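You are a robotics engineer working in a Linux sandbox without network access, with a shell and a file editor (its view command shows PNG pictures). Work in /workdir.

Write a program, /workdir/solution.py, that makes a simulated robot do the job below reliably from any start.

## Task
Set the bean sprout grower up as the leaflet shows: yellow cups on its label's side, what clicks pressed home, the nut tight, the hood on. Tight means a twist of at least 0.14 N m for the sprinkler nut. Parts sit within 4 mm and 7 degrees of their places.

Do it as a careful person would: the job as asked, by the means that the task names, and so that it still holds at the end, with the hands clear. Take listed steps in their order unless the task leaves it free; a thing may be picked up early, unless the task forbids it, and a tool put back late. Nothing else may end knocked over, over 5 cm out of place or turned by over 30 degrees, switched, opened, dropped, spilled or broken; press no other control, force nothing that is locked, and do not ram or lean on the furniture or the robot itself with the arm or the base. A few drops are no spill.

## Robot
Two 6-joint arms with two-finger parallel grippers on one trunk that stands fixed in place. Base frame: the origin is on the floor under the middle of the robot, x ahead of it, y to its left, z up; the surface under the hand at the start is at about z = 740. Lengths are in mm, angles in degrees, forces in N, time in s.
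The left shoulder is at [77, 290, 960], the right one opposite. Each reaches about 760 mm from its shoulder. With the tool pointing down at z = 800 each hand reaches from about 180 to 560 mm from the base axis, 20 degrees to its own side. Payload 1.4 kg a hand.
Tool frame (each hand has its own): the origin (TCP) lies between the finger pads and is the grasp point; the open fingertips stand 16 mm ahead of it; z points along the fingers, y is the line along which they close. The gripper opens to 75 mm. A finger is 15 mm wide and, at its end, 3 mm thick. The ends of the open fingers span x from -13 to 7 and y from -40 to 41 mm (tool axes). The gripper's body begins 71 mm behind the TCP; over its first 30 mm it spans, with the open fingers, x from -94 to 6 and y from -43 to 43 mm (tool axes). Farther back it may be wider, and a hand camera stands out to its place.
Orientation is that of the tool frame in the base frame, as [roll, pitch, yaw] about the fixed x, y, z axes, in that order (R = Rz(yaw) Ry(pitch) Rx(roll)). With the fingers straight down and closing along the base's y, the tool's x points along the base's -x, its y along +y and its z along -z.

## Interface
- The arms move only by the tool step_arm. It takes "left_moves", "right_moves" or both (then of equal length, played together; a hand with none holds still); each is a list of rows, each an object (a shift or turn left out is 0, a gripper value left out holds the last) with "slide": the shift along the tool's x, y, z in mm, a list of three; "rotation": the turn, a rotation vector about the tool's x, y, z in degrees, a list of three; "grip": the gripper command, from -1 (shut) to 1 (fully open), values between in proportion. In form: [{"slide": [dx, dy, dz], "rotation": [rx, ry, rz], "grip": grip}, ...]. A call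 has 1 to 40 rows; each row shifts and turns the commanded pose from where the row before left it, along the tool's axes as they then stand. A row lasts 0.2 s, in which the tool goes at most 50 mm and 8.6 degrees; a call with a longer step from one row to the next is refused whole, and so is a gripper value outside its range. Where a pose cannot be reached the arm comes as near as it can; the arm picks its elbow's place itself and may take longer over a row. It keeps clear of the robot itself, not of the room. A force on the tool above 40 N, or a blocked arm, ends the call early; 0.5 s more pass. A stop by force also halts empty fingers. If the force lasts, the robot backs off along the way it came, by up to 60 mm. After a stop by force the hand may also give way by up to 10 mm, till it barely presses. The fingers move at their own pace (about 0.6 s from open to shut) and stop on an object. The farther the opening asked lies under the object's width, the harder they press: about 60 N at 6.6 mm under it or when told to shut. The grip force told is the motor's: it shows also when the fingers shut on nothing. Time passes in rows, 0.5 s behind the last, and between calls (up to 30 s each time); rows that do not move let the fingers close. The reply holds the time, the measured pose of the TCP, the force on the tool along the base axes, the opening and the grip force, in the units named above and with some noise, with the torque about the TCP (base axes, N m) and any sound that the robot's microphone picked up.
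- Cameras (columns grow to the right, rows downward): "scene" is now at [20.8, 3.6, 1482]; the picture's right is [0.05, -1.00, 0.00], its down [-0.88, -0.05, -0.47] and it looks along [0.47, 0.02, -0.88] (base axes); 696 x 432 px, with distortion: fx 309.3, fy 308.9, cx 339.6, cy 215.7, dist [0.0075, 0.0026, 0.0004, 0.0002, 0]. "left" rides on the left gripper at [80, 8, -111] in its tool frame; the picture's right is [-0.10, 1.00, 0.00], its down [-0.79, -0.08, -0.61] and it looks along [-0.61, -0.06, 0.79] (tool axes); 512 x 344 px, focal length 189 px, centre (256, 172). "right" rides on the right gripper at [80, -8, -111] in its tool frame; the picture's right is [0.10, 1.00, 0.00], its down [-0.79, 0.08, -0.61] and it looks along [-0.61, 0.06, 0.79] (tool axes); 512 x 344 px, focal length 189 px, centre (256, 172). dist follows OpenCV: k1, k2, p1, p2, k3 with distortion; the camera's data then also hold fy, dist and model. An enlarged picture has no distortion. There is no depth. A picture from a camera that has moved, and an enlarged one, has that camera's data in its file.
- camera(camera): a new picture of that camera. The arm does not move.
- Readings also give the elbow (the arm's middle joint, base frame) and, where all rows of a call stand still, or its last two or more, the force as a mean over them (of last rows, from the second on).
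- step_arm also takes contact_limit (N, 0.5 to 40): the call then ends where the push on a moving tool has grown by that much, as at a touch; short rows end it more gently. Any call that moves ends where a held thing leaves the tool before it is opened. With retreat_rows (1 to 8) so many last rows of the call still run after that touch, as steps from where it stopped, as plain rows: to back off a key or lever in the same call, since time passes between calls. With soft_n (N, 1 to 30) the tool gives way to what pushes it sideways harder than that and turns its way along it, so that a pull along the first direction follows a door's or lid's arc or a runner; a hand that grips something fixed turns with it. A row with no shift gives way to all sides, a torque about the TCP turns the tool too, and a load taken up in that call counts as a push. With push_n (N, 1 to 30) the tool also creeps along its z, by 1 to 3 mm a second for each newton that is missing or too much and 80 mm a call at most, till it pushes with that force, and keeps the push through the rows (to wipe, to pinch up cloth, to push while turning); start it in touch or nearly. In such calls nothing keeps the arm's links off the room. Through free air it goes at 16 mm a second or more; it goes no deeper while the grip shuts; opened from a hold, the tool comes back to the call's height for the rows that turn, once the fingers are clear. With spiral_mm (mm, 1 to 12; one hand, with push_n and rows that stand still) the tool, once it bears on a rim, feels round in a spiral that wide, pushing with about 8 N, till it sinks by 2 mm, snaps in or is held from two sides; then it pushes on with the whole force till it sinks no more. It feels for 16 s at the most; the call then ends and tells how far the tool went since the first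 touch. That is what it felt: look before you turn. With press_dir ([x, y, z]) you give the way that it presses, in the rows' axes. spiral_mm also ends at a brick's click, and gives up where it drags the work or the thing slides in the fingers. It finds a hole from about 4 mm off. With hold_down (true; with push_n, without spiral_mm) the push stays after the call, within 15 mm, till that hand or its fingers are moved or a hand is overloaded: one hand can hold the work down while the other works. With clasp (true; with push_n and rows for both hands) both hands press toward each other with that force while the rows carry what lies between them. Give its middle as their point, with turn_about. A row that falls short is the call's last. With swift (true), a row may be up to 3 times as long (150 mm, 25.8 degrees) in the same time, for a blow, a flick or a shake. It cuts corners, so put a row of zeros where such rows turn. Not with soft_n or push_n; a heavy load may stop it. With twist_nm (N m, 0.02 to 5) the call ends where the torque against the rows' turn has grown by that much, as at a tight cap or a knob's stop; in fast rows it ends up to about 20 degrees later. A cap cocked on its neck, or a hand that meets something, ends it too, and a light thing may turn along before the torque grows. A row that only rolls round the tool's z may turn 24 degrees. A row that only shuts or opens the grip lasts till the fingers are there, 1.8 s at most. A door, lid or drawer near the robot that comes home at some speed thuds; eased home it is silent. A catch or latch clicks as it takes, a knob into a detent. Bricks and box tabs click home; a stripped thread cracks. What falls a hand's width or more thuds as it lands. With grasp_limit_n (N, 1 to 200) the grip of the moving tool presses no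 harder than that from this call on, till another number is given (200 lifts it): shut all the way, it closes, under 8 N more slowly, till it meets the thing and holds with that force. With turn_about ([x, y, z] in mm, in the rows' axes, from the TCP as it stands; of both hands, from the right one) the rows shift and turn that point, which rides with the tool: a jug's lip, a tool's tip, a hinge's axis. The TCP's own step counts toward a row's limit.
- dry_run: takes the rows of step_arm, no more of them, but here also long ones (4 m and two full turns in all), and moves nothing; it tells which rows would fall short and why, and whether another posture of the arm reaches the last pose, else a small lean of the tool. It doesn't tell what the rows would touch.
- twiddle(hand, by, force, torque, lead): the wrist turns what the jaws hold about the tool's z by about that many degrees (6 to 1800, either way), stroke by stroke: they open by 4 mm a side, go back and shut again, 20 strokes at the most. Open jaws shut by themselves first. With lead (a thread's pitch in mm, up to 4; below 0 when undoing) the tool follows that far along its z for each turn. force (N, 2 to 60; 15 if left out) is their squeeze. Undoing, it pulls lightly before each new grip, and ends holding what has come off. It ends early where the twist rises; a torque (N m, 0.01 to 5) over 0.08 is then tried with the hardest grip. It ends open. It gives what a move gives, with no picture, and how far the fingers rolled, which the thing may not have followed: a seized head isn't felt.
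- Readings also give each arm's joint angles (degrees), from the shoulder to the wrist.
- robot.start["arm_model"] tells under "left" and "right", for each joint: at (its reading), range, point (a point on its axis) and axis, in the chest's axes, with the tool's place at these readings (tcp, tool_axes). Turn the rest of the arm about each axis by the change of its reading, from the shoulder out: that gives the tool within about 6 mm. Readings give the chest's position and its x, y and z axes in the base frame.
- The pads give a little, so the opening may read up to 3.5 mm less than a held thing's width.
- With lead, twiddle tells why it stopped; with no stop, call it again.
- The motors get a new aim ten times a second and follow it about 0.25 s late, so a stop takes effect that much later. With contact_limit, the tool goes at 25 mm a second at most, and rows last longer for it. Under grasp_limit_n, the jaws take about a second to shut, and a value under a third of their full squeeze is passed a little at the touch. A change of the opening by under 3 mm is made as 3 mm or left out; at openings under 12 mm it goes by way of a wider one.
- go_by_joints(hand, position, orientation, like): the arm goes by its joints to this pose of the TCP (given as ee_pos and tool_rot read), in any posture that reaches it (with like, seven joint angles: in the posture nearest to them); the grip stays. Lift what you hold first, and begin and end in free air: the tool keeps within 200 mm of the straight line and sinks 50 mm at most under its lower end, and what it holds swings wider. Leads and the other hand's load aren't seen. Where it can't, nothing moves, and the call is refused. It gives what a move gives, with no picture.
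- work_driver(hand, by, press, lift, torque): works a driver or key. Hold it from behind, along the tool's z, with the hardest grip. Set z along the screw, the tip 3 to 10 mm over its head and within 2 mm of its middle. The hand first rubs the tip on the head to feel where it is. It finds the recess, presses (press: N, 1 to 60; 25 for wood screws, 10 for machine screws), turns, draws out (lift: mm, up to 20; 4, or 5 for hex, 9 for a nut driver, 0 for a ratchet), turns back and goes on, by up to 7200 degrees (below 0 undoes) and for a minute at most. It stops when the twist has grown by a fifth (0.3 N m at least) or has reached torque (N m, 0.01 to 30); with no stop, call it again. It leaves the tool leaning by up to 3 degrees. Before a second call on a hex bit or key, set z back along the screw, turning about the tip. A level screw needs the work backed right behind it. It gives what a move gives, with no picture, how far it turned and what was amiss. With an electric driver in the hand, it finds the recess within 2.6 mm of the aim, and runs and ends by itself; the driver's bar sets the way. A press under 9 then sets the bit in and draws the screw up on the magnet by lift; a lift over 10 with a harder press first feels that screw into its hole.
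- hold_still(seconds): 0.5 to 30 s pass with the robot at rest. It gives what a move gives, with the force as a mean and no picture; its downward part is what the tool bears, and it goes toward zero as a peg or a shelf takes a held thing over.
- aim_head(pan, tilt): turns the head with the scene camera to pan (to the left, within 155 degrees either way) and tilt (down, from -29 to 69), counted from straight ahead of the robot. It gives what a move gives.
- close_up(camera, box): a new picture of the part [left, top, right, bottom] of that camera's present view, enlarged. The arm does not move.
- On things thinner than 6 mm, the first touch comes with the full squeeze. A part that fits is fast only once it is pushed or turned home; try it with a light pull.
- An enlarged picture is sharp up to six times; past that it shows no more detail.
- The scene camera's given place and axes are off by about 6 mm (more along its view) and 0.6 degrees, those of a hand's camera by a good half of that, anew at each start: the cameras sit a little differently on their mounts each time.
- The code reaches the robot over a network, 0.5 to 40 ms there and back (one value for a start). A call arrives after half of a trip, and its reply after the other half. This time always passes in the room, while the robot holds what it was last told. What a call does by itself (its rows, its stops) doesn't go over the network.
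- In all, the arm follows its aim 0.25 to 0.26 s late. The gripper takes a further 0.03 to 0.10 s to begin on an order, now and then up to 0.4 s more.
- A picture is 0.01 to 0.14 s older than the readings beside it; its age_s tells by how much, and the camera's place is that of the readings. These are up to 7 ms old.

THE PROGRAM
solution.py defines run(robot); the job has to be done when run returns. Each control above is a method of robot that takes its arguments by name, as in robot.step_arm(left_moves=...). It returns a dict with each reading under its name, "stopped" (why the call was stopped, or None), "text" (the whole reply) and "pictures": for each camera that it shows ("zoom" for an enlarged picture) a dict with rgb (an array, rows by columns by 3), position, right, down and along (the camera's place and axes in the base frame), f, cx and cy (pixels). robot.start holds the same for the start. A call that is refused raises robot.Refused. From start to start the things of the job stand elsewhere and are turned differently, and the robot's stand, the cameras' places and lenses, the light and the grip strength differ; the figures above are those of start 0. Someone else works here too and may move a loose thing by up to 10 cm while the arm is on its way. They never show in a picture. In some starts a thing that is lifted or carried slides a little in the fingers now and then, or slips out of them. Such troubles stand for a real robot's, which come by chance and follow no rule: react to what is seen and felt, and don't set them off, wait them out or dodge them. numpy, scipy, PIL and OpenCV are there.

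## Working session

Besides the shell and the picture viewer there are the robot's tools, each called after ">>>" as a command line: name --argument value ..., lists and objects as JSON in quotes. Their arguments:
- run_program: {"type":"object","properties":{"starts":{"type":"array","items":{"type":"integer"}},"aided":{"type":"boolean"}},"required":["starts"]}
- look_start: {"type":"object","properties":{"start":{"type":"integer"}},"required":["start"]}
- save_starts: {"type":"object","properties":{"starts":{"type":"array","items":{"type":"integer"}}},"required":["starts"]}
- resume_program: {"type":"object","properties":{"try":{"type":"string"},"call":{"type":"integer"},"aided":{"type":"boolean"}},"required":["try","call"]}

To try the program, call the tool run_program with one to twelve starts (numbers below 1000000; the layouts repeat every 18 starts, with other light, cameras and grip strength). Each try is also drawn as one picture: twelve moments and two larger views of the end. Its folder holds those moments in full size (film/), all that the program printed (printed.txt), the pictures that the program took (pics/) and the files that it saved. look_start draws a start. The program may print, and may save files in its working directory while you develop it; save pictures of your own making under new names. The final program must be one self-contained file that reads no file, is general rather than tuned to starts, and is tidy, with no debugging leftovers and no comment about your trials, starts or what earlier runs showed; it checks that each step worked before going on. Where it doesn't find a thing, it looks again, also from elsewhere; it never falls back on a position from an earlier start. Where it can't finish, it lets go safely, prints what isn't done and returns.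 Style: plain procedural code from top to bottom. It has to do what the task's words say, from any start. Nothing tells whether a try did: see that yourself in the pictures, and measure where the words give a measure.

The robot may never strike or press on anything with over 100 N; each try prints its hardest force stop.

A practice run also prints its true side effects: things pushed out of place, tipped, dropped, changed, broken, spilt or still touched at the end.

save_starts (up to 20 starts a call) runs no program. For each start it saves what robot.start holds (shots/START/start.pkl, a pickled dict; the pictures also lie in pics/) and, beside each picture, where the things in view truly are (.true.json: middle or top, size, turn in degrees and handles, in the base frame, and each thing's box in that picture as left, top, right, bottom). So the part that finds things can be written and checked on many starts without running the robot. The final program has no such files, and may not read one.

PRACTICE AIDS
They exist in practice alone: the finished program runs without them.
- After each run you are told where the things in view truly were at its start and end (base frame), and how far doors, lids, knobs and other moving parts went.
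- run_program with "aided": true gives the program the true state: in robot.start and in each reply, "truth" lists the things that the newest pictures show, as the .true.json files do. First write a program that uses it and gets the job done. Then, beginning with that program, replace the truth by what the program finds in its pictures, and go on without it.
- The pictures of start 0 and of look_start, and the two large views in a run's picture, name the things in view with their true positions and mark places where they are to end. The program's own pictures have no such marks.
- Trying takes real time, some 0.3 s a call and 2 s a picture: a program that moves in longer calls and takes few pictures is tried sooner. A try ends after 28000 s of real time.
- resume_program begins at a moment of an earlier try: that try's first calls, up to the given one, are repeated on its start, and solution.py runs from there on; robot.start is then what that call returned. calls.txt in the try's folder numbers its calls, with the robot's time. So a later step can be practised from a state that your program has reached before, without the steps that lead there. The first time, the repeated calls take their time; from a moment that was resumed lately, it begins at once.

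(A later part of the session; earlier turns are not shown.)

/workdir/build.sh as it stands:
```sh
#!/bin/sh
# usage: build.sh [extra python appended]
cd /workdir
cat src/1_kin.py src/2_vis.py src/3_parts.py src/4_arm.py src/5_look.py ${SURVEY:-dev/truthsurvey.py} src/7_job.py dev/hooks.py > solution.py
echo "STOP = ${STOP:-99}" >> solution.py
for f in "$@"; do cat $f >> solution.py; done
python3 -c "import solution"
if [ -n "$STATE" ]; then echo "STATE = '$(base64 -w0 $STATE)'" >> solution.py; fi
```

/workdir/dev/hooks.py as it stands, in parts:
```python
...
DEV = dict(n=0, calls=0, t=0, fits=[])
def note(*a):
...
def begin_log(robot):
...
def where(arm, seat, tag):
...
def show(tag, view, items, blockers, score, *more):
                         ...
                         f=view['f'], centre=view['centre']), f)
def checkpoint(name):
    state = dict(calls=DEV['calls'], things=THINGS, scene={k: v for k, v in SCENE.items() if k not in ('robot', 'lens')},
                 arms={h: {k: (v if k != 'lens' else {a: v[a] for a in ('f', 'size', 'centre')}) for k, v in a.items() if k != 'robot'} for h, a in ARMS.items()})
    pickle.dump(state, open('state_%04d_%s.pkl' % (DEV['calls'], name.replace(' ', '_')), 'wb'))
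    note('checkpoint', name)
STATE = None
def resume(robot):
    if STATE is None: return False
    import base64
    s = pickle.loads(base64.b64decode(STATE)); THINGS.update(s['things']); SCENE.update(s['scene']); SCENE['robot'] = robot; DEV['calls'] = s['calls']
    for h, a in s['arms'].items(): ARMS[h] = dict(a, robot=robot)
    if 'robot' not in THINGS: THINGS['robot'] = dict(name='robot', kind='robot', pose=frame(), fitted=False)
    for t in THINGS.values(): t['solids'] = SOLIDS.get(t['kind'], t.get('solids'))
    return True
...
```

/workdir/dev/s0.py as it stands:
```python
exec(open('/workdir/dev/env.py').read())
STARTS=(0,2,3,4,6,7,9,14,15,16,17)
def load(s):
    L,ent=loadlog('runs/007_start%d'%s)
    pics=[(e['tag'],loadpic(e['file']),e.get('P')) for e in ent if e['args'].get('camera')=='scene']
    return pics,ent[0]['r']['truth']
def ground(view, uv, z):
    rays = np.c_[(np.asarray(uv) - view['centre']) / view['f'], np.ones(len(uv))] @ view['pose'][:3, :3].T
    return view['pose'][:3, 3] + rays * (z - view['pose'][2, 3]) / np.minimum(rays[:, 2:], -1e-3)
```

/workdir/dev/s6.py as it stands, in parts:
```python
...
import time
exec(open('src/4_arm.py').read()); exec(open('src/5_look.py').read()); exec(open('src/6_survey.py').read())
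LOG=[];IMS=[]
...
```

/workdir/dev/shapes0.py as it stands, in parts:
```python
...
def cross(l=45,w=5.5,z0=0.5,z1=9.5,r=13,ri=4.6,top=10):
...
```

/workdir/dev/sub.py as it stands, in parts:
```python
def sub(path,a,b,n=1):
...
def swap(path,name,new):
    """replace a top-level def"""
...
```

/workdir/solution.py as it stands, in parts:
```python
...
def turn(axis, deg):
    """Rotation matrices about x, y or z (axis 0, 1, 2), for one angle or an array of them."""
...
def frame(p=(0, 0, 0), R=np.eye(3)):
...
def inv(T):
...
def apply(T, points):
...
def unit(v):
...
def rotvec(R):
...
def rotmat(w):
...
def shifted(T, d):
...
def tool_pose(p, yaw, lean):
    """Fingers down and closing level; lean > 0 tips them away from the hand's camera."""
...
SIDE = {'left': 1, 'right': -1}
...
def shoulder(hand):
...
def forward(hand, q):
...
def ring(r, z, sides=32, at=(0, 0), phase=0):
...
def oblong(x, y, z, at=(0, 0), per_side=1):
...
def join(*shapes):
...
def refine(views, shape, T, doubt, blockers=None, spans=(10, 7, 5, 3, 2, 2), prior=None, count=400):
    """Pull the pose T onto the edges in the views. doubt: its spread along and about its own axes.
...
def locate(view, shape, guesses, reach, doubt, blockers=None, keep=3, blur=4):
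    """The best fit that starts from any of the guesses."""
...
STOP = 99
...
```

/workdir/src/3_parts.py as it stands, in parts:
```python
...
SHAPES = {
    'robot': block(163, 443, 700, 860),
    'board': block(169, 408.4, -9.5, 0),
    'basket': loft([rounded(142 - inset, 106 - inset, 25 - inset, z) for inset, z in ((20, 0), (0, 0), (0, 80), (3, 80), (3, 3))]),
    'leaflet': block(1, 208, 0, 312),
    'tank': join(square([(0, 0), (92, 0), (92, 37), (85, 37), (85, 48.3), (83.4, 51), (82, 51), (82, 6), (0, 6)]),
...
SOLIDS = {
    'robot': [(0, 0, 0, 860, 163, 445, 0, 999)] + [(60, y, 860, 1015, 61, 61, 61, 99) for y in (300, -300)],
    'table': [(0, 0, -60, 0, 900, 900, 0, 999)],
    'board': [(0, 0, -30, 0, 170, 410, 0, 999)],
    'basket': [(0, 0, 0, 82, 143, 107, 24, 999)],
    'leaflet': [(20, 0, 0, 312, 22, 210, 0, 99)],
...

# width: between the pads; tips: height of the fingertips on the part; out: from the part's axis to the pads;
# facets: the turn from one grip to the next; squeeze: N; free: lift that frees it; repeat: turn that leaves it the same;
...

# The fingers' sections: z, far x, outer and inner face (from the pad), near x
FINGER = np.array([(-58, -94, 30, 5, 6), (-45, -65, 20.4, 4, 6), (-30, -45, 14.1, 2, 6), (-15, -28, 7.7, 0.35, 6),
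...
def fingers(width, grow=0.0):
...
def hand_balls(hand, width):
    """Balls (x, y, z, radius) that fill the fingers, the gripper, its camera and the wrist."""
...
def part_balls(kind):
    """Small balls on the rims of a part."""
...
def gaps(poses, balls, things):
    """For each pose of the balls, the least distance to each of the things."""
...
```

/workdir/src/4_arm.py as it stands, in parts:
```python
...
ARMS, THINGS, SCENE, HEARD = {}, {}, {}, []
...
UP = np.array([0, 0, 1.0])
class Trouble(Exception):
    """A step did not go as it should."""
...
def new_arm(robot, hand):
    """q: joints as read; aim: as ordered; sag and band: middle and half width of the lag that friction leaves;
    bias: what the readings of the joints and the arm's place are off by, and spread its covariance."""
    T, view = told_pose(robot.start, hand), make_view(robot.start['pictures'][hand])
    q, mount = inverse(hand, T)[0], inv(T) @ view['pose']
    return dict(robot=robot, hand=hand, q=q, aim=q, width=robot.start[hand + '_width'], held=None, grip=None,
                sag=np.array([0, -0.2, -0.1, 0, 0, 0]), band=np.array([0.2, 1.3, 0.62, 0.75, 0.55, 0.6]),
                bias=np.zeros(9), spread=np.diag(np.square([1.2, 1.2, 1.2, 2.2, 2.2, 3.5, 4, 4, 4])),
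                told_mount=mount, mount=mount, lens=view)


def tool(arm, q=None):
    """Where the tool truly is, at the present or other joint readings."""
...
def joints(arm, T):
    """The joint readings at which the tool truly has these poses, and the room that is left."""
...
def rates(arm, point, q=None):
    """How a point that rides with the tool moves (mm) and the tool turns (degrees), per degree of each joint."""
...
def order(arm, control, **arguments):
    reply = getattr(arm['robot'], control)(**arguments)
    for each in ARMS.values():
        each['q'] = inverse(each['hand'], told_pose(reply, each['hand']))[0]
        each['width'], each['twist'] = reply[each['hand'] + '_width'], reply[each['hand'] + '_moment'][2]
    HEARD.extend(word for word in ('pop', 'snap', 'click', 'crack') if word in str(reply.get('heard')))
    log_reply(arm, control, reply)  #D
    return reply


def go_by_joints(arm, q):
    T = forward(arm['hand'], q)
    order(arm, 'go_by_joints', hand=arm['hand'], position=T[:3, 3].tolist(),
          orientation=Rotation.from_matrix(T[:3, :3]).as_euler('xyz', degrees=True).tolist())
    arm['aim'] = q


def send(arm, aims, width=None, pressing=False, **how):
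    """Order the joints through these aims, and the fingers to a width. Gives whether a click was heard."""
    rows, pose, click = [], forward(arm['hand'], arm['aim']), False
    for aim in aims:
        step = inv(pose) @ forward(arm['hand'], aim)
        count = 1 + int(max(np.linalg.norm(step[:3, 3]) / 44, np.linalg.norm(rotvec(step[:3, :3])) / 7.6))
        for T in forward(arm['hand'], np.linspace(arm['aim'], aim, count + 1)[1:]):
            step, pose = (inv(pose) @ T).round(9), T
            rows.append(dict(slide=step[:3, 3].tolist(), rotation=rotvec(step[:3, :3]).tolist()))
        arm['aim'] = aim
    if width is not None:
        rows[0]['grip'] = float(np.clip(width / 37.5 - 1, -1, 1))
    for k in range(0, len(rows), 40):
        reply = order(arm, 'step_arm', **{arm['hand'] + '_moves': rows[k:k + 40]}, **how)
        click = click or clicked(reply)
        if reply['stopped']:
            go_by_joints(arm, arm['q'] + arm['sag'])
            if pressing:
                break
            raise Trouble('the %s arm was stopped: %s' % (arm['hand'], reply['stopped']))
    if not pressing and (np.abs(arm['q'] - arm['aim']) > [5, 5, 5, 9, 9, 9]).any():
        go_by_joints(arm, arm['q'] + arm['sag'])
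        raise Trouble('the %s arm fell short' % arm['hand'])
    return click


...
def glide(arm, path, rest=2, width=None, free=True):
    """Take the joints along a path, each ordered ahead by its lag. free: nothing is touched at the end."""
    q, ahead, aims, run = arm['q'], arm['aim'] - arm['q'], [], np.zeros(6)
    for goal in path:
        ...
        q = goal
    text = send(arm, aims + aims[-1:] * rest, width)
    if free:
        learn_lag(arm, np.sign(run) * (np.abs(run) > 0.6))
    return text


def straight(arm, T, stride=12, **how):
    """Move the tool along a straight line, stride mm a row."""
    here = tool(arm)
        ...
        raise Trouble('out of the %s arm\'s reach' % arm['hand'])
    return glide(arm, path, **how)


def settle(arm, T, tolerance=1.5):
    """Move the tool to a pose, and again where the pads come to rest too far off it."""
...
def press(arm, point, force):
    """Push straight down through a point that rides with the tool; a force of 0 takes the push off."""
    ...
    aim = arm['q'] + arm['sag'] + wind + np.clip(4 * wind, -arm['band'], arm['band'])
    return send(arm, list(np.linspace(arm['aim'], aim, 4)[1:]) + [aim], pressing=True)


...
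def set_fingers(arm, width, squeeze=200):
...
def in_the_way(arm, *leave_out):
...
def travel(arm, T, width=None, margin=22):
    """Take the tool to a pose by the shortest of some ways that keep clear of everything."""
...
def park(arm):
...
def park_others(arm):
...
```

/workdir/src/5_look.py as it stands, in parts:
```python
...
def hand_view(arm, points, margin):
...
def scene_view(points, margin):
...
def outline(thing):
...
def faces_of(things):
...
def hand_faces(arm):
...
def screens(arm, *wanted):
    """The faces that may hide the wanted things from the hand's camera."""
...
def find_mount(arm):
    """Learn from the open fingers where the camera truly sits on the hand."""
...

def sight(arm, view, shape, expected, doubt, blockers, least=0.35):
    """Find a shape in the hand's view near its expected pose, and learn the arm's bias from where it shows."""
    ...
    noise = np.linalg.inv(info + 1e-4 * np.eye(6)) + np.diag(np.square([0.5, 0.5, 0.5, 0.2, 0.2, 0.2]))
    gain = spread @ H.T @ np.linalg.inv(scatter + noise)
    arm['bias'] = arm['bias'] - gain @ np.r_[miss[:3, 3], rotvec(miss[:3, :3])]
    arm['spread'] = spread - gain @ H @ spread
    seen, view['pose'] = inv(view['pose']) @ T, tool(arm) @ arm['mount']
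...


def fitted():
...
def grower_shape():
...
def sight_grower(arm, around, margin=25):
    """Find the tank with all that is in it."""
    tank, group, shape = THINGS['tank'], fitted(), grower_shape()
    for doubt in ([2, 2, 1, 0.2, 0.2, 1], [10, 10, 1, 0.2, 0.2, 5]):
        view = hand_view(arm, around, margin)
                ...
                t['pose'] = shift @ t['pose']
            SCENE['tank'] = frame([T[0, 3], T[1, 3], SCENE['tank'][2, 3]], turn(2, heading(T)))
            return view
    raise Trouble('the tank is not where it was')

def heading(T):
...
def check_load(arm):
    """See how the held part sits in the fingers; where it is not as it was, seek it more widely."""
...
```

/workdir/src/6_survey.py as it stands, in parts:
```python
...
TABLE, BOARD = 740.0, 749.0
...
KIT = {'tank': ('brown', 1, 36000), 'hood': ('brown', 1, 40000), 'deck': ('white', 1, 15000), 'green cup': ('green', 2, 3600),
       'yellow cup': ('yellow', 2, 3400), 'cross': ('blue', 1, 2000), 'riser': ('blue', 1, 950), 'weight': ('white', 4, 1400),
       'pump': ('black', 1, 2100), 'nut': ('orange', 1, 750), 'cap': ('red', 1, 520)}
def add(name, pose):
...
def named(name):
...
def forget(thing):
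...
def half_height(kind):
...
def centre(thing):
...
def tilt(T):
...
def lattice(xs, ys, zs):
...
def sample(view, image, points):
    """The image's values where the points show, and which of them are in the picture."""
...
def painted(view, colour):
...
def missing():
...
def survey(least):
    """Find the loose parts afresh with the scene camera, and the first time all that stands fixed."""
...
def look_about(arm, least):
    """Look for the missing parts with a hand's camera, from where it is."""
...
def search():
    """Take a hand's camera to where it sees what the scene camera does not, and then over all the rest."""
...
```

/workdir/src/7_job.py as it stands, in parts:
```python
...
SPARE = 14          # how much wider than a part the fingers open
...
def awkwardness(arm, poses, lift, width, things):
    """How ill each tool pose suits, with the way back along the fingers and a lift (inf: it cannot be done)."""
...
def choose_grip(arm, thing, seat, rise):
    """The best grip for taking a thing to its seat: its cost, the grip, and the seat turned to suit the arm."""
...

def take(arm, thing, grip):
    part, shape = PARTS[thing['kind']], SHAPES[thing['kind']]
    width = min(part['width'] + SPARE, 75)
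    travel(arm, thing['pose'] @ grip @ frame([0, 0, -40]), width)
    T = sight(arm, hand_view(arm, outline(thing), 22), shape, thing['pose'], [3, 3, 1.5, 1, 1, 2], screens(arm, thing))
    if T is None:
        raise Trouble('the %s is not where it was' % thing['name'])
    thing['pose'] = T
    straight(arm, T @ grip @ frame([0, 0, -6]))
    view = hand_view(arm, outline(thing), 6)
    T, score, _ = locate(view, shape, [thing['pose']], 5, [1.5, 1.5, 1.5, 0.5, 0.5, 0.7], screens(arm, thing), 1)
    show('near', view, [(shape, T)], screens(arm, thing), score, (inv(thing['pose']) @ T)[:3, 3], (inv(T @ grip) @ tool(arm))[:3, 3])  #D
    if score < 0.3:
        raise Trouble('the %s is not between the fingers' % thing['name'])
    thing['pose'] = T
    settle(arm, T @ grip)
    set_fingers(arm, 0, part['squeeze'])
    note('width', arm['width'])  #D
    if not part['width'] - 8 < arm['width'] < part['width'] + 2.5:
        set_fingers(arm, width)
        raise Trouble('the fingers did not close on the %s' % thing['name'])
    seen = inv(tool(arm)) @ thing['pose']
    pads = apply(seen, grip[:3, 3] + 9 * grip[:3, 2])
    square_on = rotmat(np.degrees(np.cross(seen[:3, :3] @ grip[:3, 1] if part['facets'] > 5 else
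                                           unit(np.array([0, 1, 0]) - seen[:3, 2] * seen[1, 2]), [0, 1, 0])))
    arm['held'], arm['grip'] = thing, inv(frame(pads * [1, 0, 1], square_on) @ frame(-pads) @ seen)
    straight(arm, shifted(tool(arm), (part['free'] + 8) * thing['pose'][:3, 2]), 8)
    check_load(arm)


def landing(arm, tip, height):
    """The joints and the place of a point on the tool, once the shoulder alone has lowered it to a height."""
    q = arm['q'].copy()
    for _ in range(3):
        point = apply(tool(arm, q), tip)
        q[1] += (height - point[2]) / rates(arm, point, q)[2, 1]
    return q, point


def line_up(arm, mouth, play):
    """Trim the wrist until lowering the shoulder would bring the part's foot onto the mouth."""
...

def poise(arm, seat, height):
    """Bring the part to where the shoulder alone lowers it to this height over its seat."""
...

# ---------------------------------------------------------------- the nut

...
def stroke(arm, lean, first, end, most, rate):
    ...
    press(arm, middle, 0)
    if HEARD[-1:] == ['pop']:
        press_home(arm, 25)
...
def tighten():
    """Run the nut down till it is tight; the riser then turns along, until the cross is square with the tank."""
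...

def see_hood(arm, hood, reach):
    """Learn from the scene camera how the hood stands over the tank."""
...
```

```bash
cd /workdir && cp -r src src_v1 && cat > /tmp/e.py <<'EOF'
exec(open('/workdir/dev/sub.py').read())
J='src/7_job.py'; A='src/4_arm.py'; L='src/5_look.py'; P='src/3_parts.py'
s=open(P).read(); i=s.index('# width: between the pads'); j=s.index("# The fingers' sections")
s=s[:i]+'''# width: between the pads; tips: height of the fingertips on the part; waist: height of the pads to turn it over;
# out: from the part's axis to the pads; facets: the turn from one grip to the next; squeeze: N; free: lift that frees it;
# repeat: turn that leaves it the same; entry: how far above its seat it starts to engage; play: how far off it may come down
PARTS = {
    'cap': dict(width=22, tips=4, waist=10, out=0, facets=5, squeeze=30, free=10, repeat=5, entry=9.3, play=0.8),
    'pump': dict(width=26.2, tips=21, waist=27, out=0, facets=5, squeeze=50, free=10, repeat=90, entry=6.2, play=1.0),
    'deck': dict(width=30, tips=9, waist=19, out=0, facets=5, squeeze=50, free=12, repeat=90, entry=11.5, play=1.0),
    'riser': dict(width=16, tips=55, waist=55, out=0, facets=5, squeeze=50, free=28, repeat=5, entry=44, play=0.5),
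    'cup': dict(width=54.6, tips=33, waist=38, out=0, facets=5, squeeze=20, free=10, repeat=5, entry=11.4, play=1.2),
    'weight': dict(width=18.2, tips=13, waist=22, out=0, facets=5, squeeze=30, free=10, repeat=5, entry=15, play=0.8),
    'cross': dict(width=11.2, tips=-1, waist=6, out=28, facets=90, squeeze=50, free=15, repeat=90, entry=25, play=0.5),
    'nut': dict(width=28.5, tips=3, waist=8.5, out=0, facets=36, squeeze=30, free=10, repeat=1, entry=7.5, play=0.5),
    'hood': dict(width=28, tips=112, waist=122, out=0, facets=5, squeeze=60, free=10, repeat=90, entry=14, play=1.0),
}
CLICKING = ('cap', 'pump', 'riser')

'''+s[j:]
open(P,'w').write(s)
sub(A,"[1.2, 1.2, 1.2, 2.2, 2.2, 3.5, 4, 4, 4]","[1.2, 1.2, 1.2, 2.2, 2.2, 3.5, 6, 6, 4]")
sub(A,"held=None, grip=None,\n","held=None, grip=None, ready=False,\n")
sub(A,"""    reply = getattr(arm['robot'], control)(**arguments)
""","""    try:
        reply = getattr(arm['robot'], control)(**arguments)
    except arm['robot'].Refused as refusal:
        raise Trouble('%s was refused: %s' % (control, refusal))
""")
sub(A,"reply[each['hand'] + '_moment'][2]\n","reply[each['hand'] + '_moment'][2]\n        each['squeeze'] = reply[each['hand'] + '_finger_force']\n")
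sub(A,"HEARD.extend(word for word in ('pop', 'snap', 'click', 'crack') if word in str(reply.get('heard')))","HEARD.extend(word for word in ('pop', 'snap', 'click') if word in str(reply.get('heard')))")
swap(A,'send','''
def send(arm, aims, width=None, pressing=False, **how):
    """Order the joints through these aims, and the fingers to a width."""
    rows, pose = [], forward(arm['hand'], arm['aim'])
    for aim in aims:
        step = inv(pose) @ forward(arm['hand'], aim)
        count = 1 + int(max(np.linalg.norm(step[:3, 3]) / 44, np.linalg.norm(rotvec(step[:3, :3])) / 7.6))
        for T in forward(arm['hand'], np.linspace(arm['aim'], aim, count + 1)[1:]):
            step, pose = (inv(pose) @ T).round(9), T
            rows.append(dict(slide=step[:3, 3].tolist(), rotation=rotvec(step[:3, :3]).tolist()))
        arm['aim'] = aim
    if width is not None:
        rows[0]['grip'] = float(np.clip(width / 37.5 - 1, -1, 1))
    for k in range(0, len(rows), 40):
        arm['astray'] = True
        reply = order(arm, 'step_arm', **{arm['hand'] + '_moves': rows[k:k + 40]}, **how)
        if reply['stopped']:
            relax(arm)
            if pressing:
                break
            raise Trouble('the %s arm was stopped: %s' % (arm['hand'], reply['stopped']))
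    if not pressing and (np.abs(arm['q'] - arm['aim']) > [5, 5, 5, 9, 9, 9]).any():
        raise Trouble('the %s arm fell short' % arm['hand'])
    arm['astray'] = False
''')
swap(A,'go_by_joints','''
def relax(arm):
    """Set the arm's aim to where it is."""
    T = forward(arm['hand'], arm['q'] + arm['sag'])
    aim, arm['astray'] = arm['q'] + arm['sag'], True
    order(arm, 'go_by_joints', hand=arm['hand'], position=T[:3, 3].tolist(),
          orientation=Rotation.from_matrix(T[:3, :3]).as_euler('xyz', degrees=True).tolist())
    arm['aim'], arm['astray'] = aim, False
''')
sub(A,"ready=False,","ready=False, astray=True,")
swap(A,'clicked','''
def clicked():
    """Whether the last sound was that of a part going home."""
    return HEARD[-1:] in (['snap'], ['click'])
''')
sub(A,"    text = send(arm, aims + aims[-1:] * rest, width)","    send(arm, aims + aims[-1:] * rest, width)")
sub(A,"    return text\n","")
sub(A,"    return glide(arm, path, **how)","    glide(arm, path, **how)")
sub(A,"    return send(arm, list(np.linspace(arm['aim'], aim, 4)[1:]) + [aim], pressing=True)","    send(arm, list(np.linspace(arm['aim'], aim, 4)[1:]) + [aim], pressing=True)")
swap(A,'feel_in','''
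def feel_in(arm):
    """Feel round in a spiral until the held part sinks, and push it on."""
    down = -tool(arm)[2, :3]
    order(arm, 'step_arm', **{arm['hand'] + '_moves': [{}] * 5}, push_n=12, spiral_mm=4, press_dir=down.tolist())
    relax(arm)
''')
sub(L,"blockers, least=0.35):","blockers, least=0.35, gate=np.inf):")
sub(L,"""    gain = spread @ H.T @ np.linalg.inv(scatter + noise)
    arm['bias'] = arm['bias'] - gain @ np.r_[miss[:3, 3], rotvec(miss[:3, :3])]
""","""    miss, trust = np.r_[miss[:3, 3], rotvec(miss[:3, :3])], np.linalg.inv(scatter + noise)
    note('chi %.1f' % (miss @ trust @ miss))  #D
    if miss @ trust @ miss > gate:
        return None
    gain = spread @ H.T @ trust
    arm['bias'] = arm['bias'] - gain @ miss
""")
sub(L,"""            SCENE['tank'] = frame([T[0, 3], T[1, 3], SCENE['tank'][2, 3]], turn(2, heading(T)))
""","")
sub(L,"    raise Trouble('the tank is not where it was')","    raise Trouble('the %s hand does not see the tank' % arm['hand'])")
sub(L,"[[2, 2, 1, 0.2, 0.2, 1]" if False else "for doubt in ([2, 2, 1, 0.2, 0.2, 1], [10, 10, 1, 0.2, 0.2, 5]):","for doubt in ([1, 1, 1, 0.2, 0.2, 0.5], [10, 10, 4, 2, 2, 5]):")

swap(J,'take','''
def take(arm, thing, grip):
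    """Grip a part and lift it. Where it is not as expected, look for it from here and give False."""
    part, shape = PARTS[thing['kind']], SHAPES[thing['kind']]
    width, slant = min(part['width'] + SPARE, 75), 1 if tilt(thing['pose']) < 1 else 4
    park_others(arm)
    travel(arm, thing['pose'] @ grip @ frame([0, 0, -40]), width)
    doubt = [3, 3, 4 if thing['kind'] == 'cross' or slant > 1 else 1.5, slant, slant, 2]
    T = sight(arm, hand_view(arm, outline(thing), 22), shape, thing['pose'], doubt, screens(arm, thing), 0.42, 35)
    if T is None:
        seek_again(arm, thing)
        return False
    thing['pose'] = T
    straight(arm, T @ grip @ frame([0, 0, -6]))
    view = hand_view(arm, outline(thing), 6)
    T, score, _ = locate(view, shape, [thing['pose']], 5, [1.5, 1.5, 1.5, 0.5, 0.5, 0.7], screens(arm, thing), 1)
    show('near', view, [(shape, T)], screens(arm, thing), score, (inv(thing['pose']) @ T)[:3, 3], (inv(T @ grip) @ tool(arm))[:3, 3])  #D
    if score < 0.3:
        raise Trouble('the %s is not between the fingers' % thing['name'])
    thing['pose'] = T
    settle(arm, T @ grip)
    set_fingers(arm, 0, part['squeeze'])
    note('width', arm['width'])  #D
    if not part['width'] - 8 < arm['width'] < part['width'] + 2.5:
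        set_fingers(arm, width)
        raise Trouble('the fingers did not close on the %s' % thing['name'])
    seen = inv(tool(arm)) @ thing['pose']
    pads = apply(seen, grip[:3, 3] + 9 * grip[:3, 2])
    square_on = rotmat(np.degrees(np.cross(seen[:3, :3] @ grip[:3, 1] if part['facets'] > 5 else
                                           unit(np.array([0, 1, 0]) - seen[:3, 2] * seen[1, 2]), [0, 1, 0])))
    arm['held'], arm['grip'], arm['taken'] = thing, inv(frame(pads * [1, 0, 1], square_on) @ frame(-pads) @ seen), tool(arm)
    straight(arm, shifted(tool(arm), (part['free'] + 8) * (T[:3, 2] if tilt(T) < 8 else UP)), 8)
    check_load(arm)
    return True


def seek_again(arm, thing):
    forget(thing)
    look_about(arm, 0.5)
    if thing['name'] in missing():
        raise Trouble('the %s is not where it was' % thing['name'])


def let_go(arm):
    thing = arm['held']
    thing['pose'] = tool(arm) @ inv(arm['grip'])
    arm['held'] = None
    set_fingers(arm, min(PARTS[thing['kind']]['width'] + SPARE, 75))
    straight(arm, tool(arm) @ frame([0, 0, -40]))


def put_down(arm, T):
    """Lower the tool to a pose at which what it holds stands on something, and let go."""
    travel(arm, shifted(T, (PARTS[arm['held']['kind']]['free'] + 12) * UP))
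    straight(arm, shifted(T, -5 * UP), 5, free=False)
    press(arm, apply(tool(arm), [0, 0, 9]), 0)
    let_go(arm)


def free_spots(thing):
    """Places on the board or the table with room for a part and the fingers."""
    view, board, radius = SCENE['lens'], THINGS['board'], np.linalg.norm(part_balls(thing['kind'])[:, :2], axis=1).max()
    spots = lattice(range(210, 640, 30), range(-630, 631, 30), BOARD)
    inside = ([170, 410] - np.abs(apply(inv(board['pose']), spots)[:, :2])).min(1)
    spots[inside < 0, 2] = TABLE
    others = [t for t in THINGS.values() if t is not thing and t['kind'] not in ('table', 'board')]
    room = gaps(frame(spots + 8 * UP), np.zeros((1, 4)), others).min(1)
    plain = sample(view, painted(view, 'ground'), spots[:, None] + ring(radius + 20, 0, 16))[0].mean(1) > 0.85
    good = plain & (np.abs(inside) > radius + 12) & (room > radius + 20)
    return spots[good], np.maximum(radius + 50 - room[good], 0) + np.maximum(radius + 35 - np.abs(inside[good]), 0)


def choose_move(arm, thing):
    """The best way to stand a part up within easy reach, or else to lay it down on the way there: cost, grip, tool pose."""
    part, (spots, cramped) = PARTS[thing['kind']], free_spots(thing)
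    out = (spots - shoulder(arm['hand']))[:, :2]
    cramped = cramped + (np.maximum(np.linalg.norm(out, axis=1) - 380, 0) / 10) ** 2
    near = np.argsort(cramped)[:24]
    yaws, leans, width = np.arange(0, 360, part['facets']), np.arange(-180, 180, 5), min(part['width'] + SPARE, 75)
    slants = {s: s * s / 10 for s in ((0,) if thing['kind'] == 'riser' else (-20, -10, 0, 10, 20))}
    if tilt(thing['pose']) > 45:
        slants.update({side * s: (300 if tilt(thing['pose']) < 135 else 100) + (s - 90) ** 2 / 10 for s in (80, 90, 100, 110) for side in (1, -1)})
    headings = np.degrees(np.arctan2(out[near, 1], out[near, 0])) + np.array([-40, 0, 40])[:, None]
    others, balls, best = in_the_way(arm, thing), part_balls(thing['kind']), (np.inf, None, None)
    for depth in (9, 12):
        grips = frame(R=turn(2, yaws)) @ tool_pose([part['out'], 0, part['waist']], 0, leans[:, None]) @ frame([0, 0, -depth])
        poses, take_cost = thing['pose'] @ grips, np.full(grips.shape[:2], np.inf)
        sensible = (poses[..., 2, 2] < -0.5) & (np.abs(poses[..., 2, 1]) < 0.4)
        take_cost[sensible] = awkwardness(arm, poses[sensible], part['free'] + 8, width, others + [thing]) + 5 * (depth - 9)
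        for lean, costs, row in zip(leans, take_cost, grips):
            for slant, penalty in slants.items():
                lean_down = (lean - slant + 180) % 360 - 180
                if costs.min() + penalty < best[0] and -45 <= lean_down <= 60 and len(near):
                    held = tool_pose([0, 0, 0], 0, lean_down) @ inv(row[costs.argmin()])
                    offset = apply(held, [0, 0, half_height(thing['kind'])]) * [1, 1, 0] + (apply(held, balls[:, :3])[:, 2].min() - 2) * UP
                    downs = frame(spots[near], turn(2, headings)) @ tool_pose(-offset, 0, lean_down)
                    cost = costs.min() + penalty + cramped[near] + awkwardness(arm, downs, 25, width, others)
                    if cost.min() < best[0]:
                        best = cost.min(), row[costs.argmin()], downs.reshape(-1, 4, 4)[cost.argmin()]
                        DEV['move'] = (lean, slant, lean_down, depth, costs.min())  #D
    note('move', arm['hand'], thing['name'], '%.0f' % best[0], DEV.pop('move', None), None if best[2] is None else best[2][:3, 3])  #D
    return best


def restage(thing):
    """Move a part that no single grip takes to its seat."""
    cost, grip, down, arm = min(((*choose_move(arm, thing), arm) for arm in ARMS.values()), key=lambda plan: plan[0])
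    if not np.isfinite(cost):
        raise Trouble('no hand can take the %s' % thing['name'])
    if take(arm, thing, grip):
        goal = down @ inv(grip) @ arm['grip']
        put_down(arm, frame(goal[:3, 3], down[:3, :3]))
        seek_again(arm, thing)
''')
s=open(J).read(); i=s.index('def poise('); j=s.index('# ---------------------------------------------------------------- the nut')
s=s[:i]+'''def poise(arm, seat, height, drop):
    """Bring the part to where the shoulder alone lowers it, by drop mm, to this height over its seat."""
    over = seat @ frame([0, 0, height])
    q = joints(arm, over @ arm['grip'])[0]
    q[1] += drop / rates(arm, over[:3, 3], q)[2, 1]
    straight(arm, tool(arm, q), 8)


def lower(arm, height):
    """Lower the part's foot to a height by the shoulder alone, so that the other joints' friction holds them."""
    aim = landing(arm, inv(arm['grip'])[:3, 3], height)[0] + arm['sag'] + np.eye(6)[1] * arm['band']
    send(arm, list(np.linspace(arm['q'] + arm['sag'], aim, 5)) + [aim])


def height_over(arm, seat):
    return (inv(seat) @ tool(arm) @ inv(arm['grip']))[2, 3]


def look_at_work(arm, base):
    """Find the base and the held part afresh."""
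    wide = sight_grower(arm, outline(base), 10)
    near = check_load(arm)
    blockers = screens(arm, base)
    T, score, info = refine([wide, near], SHAPES[base['kind']], base['pose'], [1, 1, 0.5, 0.3, 0.3, 0.5], blockers, (5, 4, 3, 3, 2, 2))
    show('base', wide, [(SHAPES[base['kind']], T)], blockers, score, (inv(base['pose']) @ T)[:3, 3], np.sqrt(np.diag(np.linalg.inv(info + 1e-2 * np.eye(6)))))  #D
    return T


def press_home(arm, most):
    """Press what the fingers hold down, harder and harder till it clicks, and ease off."""
    for force in (3, 6, 10, 15, 20, 25, 30):
        if force <= most and not clicked():
            press(arm, apply(tool(arm), [0, 0, 9]), force)
            note('press', force, tool(arm)[:3, 3])  #D
    press(arm, apply(tool(arm), [0, 0, 9]), 0)


def centre_up(arm, base, place):
    """Shift a part that has play on its seat to the middle."""
    for _ in range(3):
        seat = look_at_work(arm, base) @ place
        note('centre', (inv(seat) @ arm['held']['pose'])[:3, 3])  #D
        if np.linalg.norm((inv(seat) @ arm['held']['pose'])[:2, 3]) < 1.4:
            return
        poise(arm, seat, 0, 4)
        line_up(arm, seat[:3, 3], 0.7)
        lower(arm, seat[2, 3] - 3)
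        press(arm, seat[:3, 3], 0)


def insert(arm, base, place):
    """Bring the held part into its place, which is given in the frame of the base."""
    thing = arm['held']
    kind, entry = thing['kind'], PARTS[thing['kind']]['entry']
    travel(arm, base['pose'] @ place @ frame([0, 0, entry + 22]) @ arm['grip'])
    check_load(arm)
    sight_grower(arm, outline(THINGS['tank']))
    for _ in range(5):
        goal = base['pose'] @ place @ arm['grip']
        if gaps(goal[None], hand_balls(arm['hand'], arm['width']), in_the_way(arm)).min() < -1.5:
            raise Trouble('the %s has slid too far in the fingers' % thing['name'])
        HEARD.clear()
        poise(arm, base['pose'] @ place, entry, 6.5)
        seat = look_at_work(arm, base) @ place
        mouth = apply(seat, [0, 0, entry])
        line_up(arm, mouth, PARTS[kind]['play'])
        lower(arm, mouth[2] - 9)
        where(arm, seat, 'lowered')  #D
        if height_over(arm, seat) > entry - 4:
            press_home(arm, 3)
            where(arm, seat, 'pushed')  #D
        if height_over(arm, seat) > entry - 3 and not clicked():
            feel_in(arm)
            where(arm, seat, 'felt')  #D
        if height_over(arm, seat) > entry - 3 and not clicked():
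            continue
        if not clicked():
            straight(arm, seat @ frame([0, 0, -2]) @ arm['grip'], 6, free=False)
            where(arm, seat, 'down')  #D
        if height_over(arm, seat) > 6 and not clicked():
            feel_in(arm)
            where(arm, seat, 'felt')  #D
        press_home(arm, 30 if kind in CLICKING else 3)
        where(arm, seat, 'eased')  #D
        if clicked() if kind in CLICKING else height_over(arm, seat) < 4:
            if kind in ('deck', 'cup'):
                centre_up(arm, base, place)
            return
    raise Trouble('the %s does not go in' % thing['name'])


def seated(view, kind, seat, blockers, reach=6):
    """The pose of a part, if the view shows it on its seat."""
    depths, yaws = ((0, -4, -7.5), (0, 9, 18, 27)) if kind == 'nut' else ((0,), (0,))
    guesses = [seat @ frame([0, 0, z], turn(2, yaw)) for z in depths for yaw in yaws]
    T, score, _ = locate(view, SHAPES[kind], guesses, reach, [2, 2, 3, 1.5, 1.5, 3], blockers)
    off = inv(seat) @ T
    heights = apply(off, ring(SOLIDS[kind][0][4], 0, 8))[:, 2]
    show('placed', view, [(SHAPES[kind], T)], blockers, score, off[:3, 3], rotvec(off[:3, :3]))  #D
    if score > 0.38 and np.linalg.norm(off[:2, 3]) < 3.8 and heights.max() < 4.5 and heights.min() > min(depths) - 6:
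        yaw = heading(off) if kind in ('deck', 'cross', 'nut', 'hood') else 0
        return seat @ frame([off[0, 3], off[1, 3], off[2, 3] * (kind == 'nut')], turn(2, yaw))


def fit(name, base, place):
    """Take the handiest loose part of this name to its seat. Gives the part, or None if it only got nearer to that."""
    kind, loose = name.split()[-1], [t for t in named(name) if not t['fitted']]
    if not loose:
        raise Trouble('no %s is found' % name)
    rise = PARTS[kind]['entry'] + (110 if kind == 'hood' else 22)
    plans = [(*choose_grip(arm, thing, base['pose'] @ place, rise), arm, thing) for thing in loose for arm in ARMS.values()]
    cost, grip, yaw, arm, thing = min(plans, key=lambda plan: plan[0])
    if not np.isfinite(cost):
        return restage(loose[0])
    if not take(arm, thing, grip):
        return None
    if kind == 'hood':
        cover(arm, base['pose'] @ place @ frame(R=turn(2, yaw)))
        let_go(arm)
        view, blockers = grower_view(np.concatenate([hand_faces(arm), faces_of([thing])])), hand_faces(arm)
    else:
        insert(arm, base, place @ frame(R=turn(2, yaw)))
        let_go(arm)
        view = hand_view(arm, outline(thing), 25)
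        view['pose'] = sight_grower(arm, outline(THINGS['tank']))['pose']
        blockers = np.zeros((0, 3, 3))
    T = seated(view, kind, base['pose'] @ place, np.concatenate([blockers, screens(arm, thing)]))
    if T is None:
        raise Trouble('the %s does not sit right' % name)
    thing.update(pose=T, fitted=True)
    return thing


'''+s[j:]
i=s.index('def see_hood(')
s=s[:i]+'''def grower_view(blockers):
    """A picture from the scene camera, with that camera's pose set by the grower."""
    tank = THINGS['tank']['pose']
    view = scene_view(apply(tank, np.vstack([oblong(92, 92, z) for z in (0, 190)])), 14)
    T, score, _ = locate(view, grower_shape(), [tank], 14, [6, 6, 2, 0.2, 0.2, 1.5], blockers)
    show('scenetank', view, [(grower_shape(), T)], blockers, score, (inv(tank) @ T)[:3, 3], rotvec((inv(tank) @ T)[:3, :3]))  #D
    if score < 0.25:
        raise Trouble('the grower is not seen')
    return dict(view, pose=tank @ inv(T) @ view['pose'])


def see_hood(arm, reach):
    """Learn from the scene camera how the held hood stands over the tank."""
    hood = arm['held']
    hood['pose'] = tool(arm) @ inv(arm['grip'])
    view = grower_view(np.concatenate([hand_faces(arm), faces_of([hood])]))
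    if hood['pose'][2, 3] > BOARD + 100:
        view = dict(scene_view(outline(hood), 8 + reach), pose=view['pose'])
    blockers = np.concatenate([hand_faces(arm), faces_of(fitted())])
    draws = np.random.default_rng(0).normal(size=(8, 3)) * reach / 8
    guesses = [hood['pose']] + [hood['pose'] @ frame([0, 0, 0], rotmat(w)) for w in draws]
    H, score, _ = locate(view, SHAPES['hood'], guesses, reach, np.array([1, 1, 1, 0.5, 0.5, 0.5]) * reach / 3, blockers)
    show('scenehood', view, [(SHAPES['hood'], H)], blockers, score, (inv(hood['pose']) @ H)[:3, 3], (inv(THINGS['tank']['pose']) @ H)[:3, 3], rotvec((inv(THINGS['tank']['pose']) @ H)[:3, :3]))  #D
    if score < 0.3:
        raise Trouble('the hood is not seen over the tank')
    hood['pose'], arm['grip'] = H, inv(H) @ tool(arm)


def misfit(thing, seat):
    """How far the corners of a thing lie from where they would on the seat: sideways, and upward."""
    corners = oblong(90, 90, 0)
    miss = apply(inv(seat) @ thing['pose'], corners) - corners
    return np.abs(miss[:, :2]).max(), miss[:, 2].max()


def cover(arm, seat):
    """Lower the hood over the grower onto the tank's shoulder."""
    hood = arm['held']
    travel(arm, seat @ frame([0, 0, 115]) @ arm['grip'], margin=15)
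    see_hood(arm, 24)
    straight(arm, seat @ frame([0, 0, 110]) @ arm['grip'], 8)
    for _ in range(4):
        for _ in range(5):
            straight(arm, seat @ frame([0, 0, 21]) @ arm['grip'], 8)
            see_hood(arm, 9)
            note('misfit', misfit(hood, seat))  #D
            if misfit(hood, seat)[0] < 2:
                break
        straight(arm, seat @ frame([0, 0, -2]) @ arm['grip'], 4, free=False)
        where(arm, seat, 'down')  #D
        if height_over(arm, seat) > 5:
            feel_in(arm)
            where(arm, seat, 'felt')  #D
        HEARD.clear()
        press_home(arm, 10)
        see_hood(arm, 9)
        note('misfit', misfit(hood, seat))  #D
        if max(misfit(hood, seat)) < 4:
            return
    raise Trouble('the hood does not go on')


# ---------------------------------------------------------------- the job

HOLES = {'far left': (40, 40), 'far right': (40, -40), 'near left': (-40, 40), 'near right': (-40, -40)}
# step: the part, the step whose part it sits on, and where (x runs from the label's side to the far side)
STEPS = {'drain cap': ('cap', 'tank', (0, -48, 6.5)), 'pump': ('pump', 'tank', (0, 0, 6.5)),
         'deck': ('deck', 'tank', (0, 0, 40)), 'riser': ('riser', 'deck', (0, 0, -14)),
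         **{hole + ' cup': ('green cup' if x > 0 else 'yellow cup', 'deck', (x, y, -7.5)) for hole, (x, y) in HOLES.items()},
         **{hole + ' weight': ('weight', hole + ' cup', (0, 0, 40)) for hole in HOLES},
         'cross': ('cross', 'riser', (0, 0, 82)), 'nut': ('nut', 'riser', (0, 0, 99.5)), 'hood': ('hood', 'tank', (0, 0, 36))}


def get_bearings(arm):
    """Calibrate an arm and its camera on the fingers and the tank."""
    park_others(arm)
    find_mount(arm)
    middle = apply(THINGS['tank']['pose'], [0, 0, 150])
    out = middle[:2] - shoulder(arm['hand'])[:2]
    poses = tool_pose(middle - 40 * np.r_[unit(out), 0], np.degrees(np.arctan2(out[1], out[0])), np.arange(15, 55, 3))
    travel(arm, poses[np.argmax(joints(arm, poses)[1] > 8)], margin=50)
    sight_grower(arm, outline(THINGS['tank']), 40)
    sight_grower(arm, outline(THINGS['tank']), 5)
    note('bias', arm['bias'])  #D
    arm['ready'] = True


def clear_hands():
    """Put back whatever is still held, and take both hands out of the way."""
    for arm in ARMS.values():
        order(arm, 'hold_still', seconds=0.5)
        if arm['astray']:
            relax(arm)
        thing = arm['held']
        if thing is not None and arm['width'] < PARTS[thing['kind']]['width'] - 9:
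            arm['held'] = None
            forget(thing)
        elif thing is not None and thing['kind'] in CLICKING and clicked():
            let_go(arm)
        elif thing is not None:
            straight(arm, shifted(tool(arm), 15 * UP), 6)
            put_down(arm, arm['taken'])
        elif arm['squeeze'] > 5:
            set_fingers(arm, arm['width'] + SPARE)
        park(arm)


def take_stock(step, done, failures):
    """Find everything afresh; the part of the step in hand may have come to sit on its seat."""
    name, base, at = STEPS[step]
    clear_hands()
    for thing in named(name):
        if not any(thing is other for other in done.values()):
            forget(thing)
    if base in done and (name not in CLICKING or clicked()):
        T = seated(grower_view(None), name.split()[-1], done[base]['pose'] @ frame(at), faces_of(fitted()))
        if T is not None:
            add(name, T)['fitted'] = True
    order(ARMS['left'], 'aim_head', pan=0, tilt=56) if 'board' not in THINGS else None
    survey(0.55 - 0.02 * failures)
    done['tank'] = THINGS['tank']
    for arm in ARMS.values():
        if not arm['ready']:
            get_bearings(arm)
    if missing():
        search()


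def advance(step, done):
    """Go on with a step."""
    name, base, at = STEPS[step]
    sitting = [t for t in named(name) if t['fitted'] and not any(t is other for other in done.values())]
    thing = sitting[0] if sitting else fit(name, done[base], frame(at))
    if thing is not None:
        if name == 'nut':
            checkpoint('nuton', done)  #D
            tighten()
        done[step] = thing
        HEARD.clear()
        checkpoint(step, done)  #D


def run(robot):
    begin_log(robot)  #D
    SCENE['robot'], done, sure = robot, {}, False
    for hand in SIDE:
        ARMS[hand] = new_arm(robot, hand)
    add('robot', frame())
    add('table', frame([500, 0, TABLE]))
    sure = resume(robot, done)  #D
    for step in STEPS:
        if list(STEPS).index(step) >= STOP: break  #D
        for failures in range(9):
            if step in done:
                break
            note('=====', step)  #D
            try:
                if not sure:
                    take_stock(step, done, failures)
                    report(robot)  #D
                sure = True
                advance(step, done)
            except Trouble as trouble:
                print('%s: %s' % (step, trouble))
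                note('TROUBLE', trouble)  #D
                sure = False
        if step not in done:
            print('Not done:', ', '.join(step for step in STEPS if step not in done))
            break
    for _ in range(3):
        try:
            return clear_hands()
        except Trouble as trouble:
            print('Clearing the hands:', trouble)
'''
open(J,'w').write(s)
sub(J,"    if HEARD[-1:] == ['pop']:","    if HEARD[-1:] == ['pop']:")
sub('dev/hooks.py',"def checkpoint(name):\n    state = dict(calls=DEV['calls'], things=THINGS, scene={k: v for k, v in SCENE.items() if k not in ('robot', 'lens')},",
"def checkpoint(name, done):\n    state = dict(calls=DEV['calls'], things=THINGS, done=done, heard=HEARD, scene={k: v if k != 'lens' else dict({a: v[a] for a in ('f', 'size', 'centre', 'pose', 'grey')}, tone=v['tone'].clip(0, 255).astype(np.uint8)) for k, v in SCENE.items() if k != 'robot'},")
sub('dev/hooks.py',"def resume(robot):","def resume(robot, done):")
sub('dev/hooks.py',"; SCENE['robot'] = robot; DEV","; SCENE['robot'] = robot; done.update(s['done']); SCENE['lens']['tone'] = np.float32(SCENE['lens']['tone']); DEV")
open('dev/hooks.py','a').write('''
NAMES = {'cup deck': 'deck', 'soybean cup': 'yellow cup', 'mung bean cup': 'green cup', 'bean weight': 'weight', 'sprinkler cross': 'cross','smoked hood': 'hood', 'drain cap': 'cap', 'water pump': 'pump', 'riser pipe': 'riser', 'sprinkler nut': 'nut'}
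def report(robot):
    note('stock', 'missing', missing(), '; '.join('%s %s %.0f' % (k, centre(t).round().astype(int).tolist(), tilt(t['pose'])) for k, t in THINGS.items() if t['name'] in KIT))
''')
sub('build.sh','${SURVEY:-dev/truthsurvey.py}','src/6_survey.py')
EOF
python3 /tmp/e.py && STOP=2 ./build.sh && python3 -m pyflakes solution.py 2>/dev/null | head; grep -n "go_by_joints(\|feel_in(\|clicked(" src/*.py | head -30
```

```text
src/4_arm.py:95:def clicked():
src/4_arm.py:157:def feel_in(arm):
src/7_job.py:221:        if force <= most and not clicked():
src/7_job.py:261:        if height_over(arm, seat) > entry - 3 and not clicked():
src/7_job.py:262:            feel_in(arm)
src/7_job.py:264:        if height_over(arm, seat) > entry - 3 and not clicked():
src/7_job.py:266:        if not clicked():
src/7_job.py:269:        if height_over(arm, seat) > 6 and not clicked():
src/7_job.py:270:            feel_in(arm)
src/7_job.py:274:        if clicked() if kind in CLICKING else height_over(arm, seat) < 4:
src/7_job.py:469:            feel_in(arm)
src/7_job.py:515:        elif thing is not None and thing['kind'] in CLICKING and clicked():
src/7_job.py:532:    if base in done and (name not in CLICKING or clicked()):
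```

```bash
cd /workdir && ./build.sh
```

```text
(no output)
```

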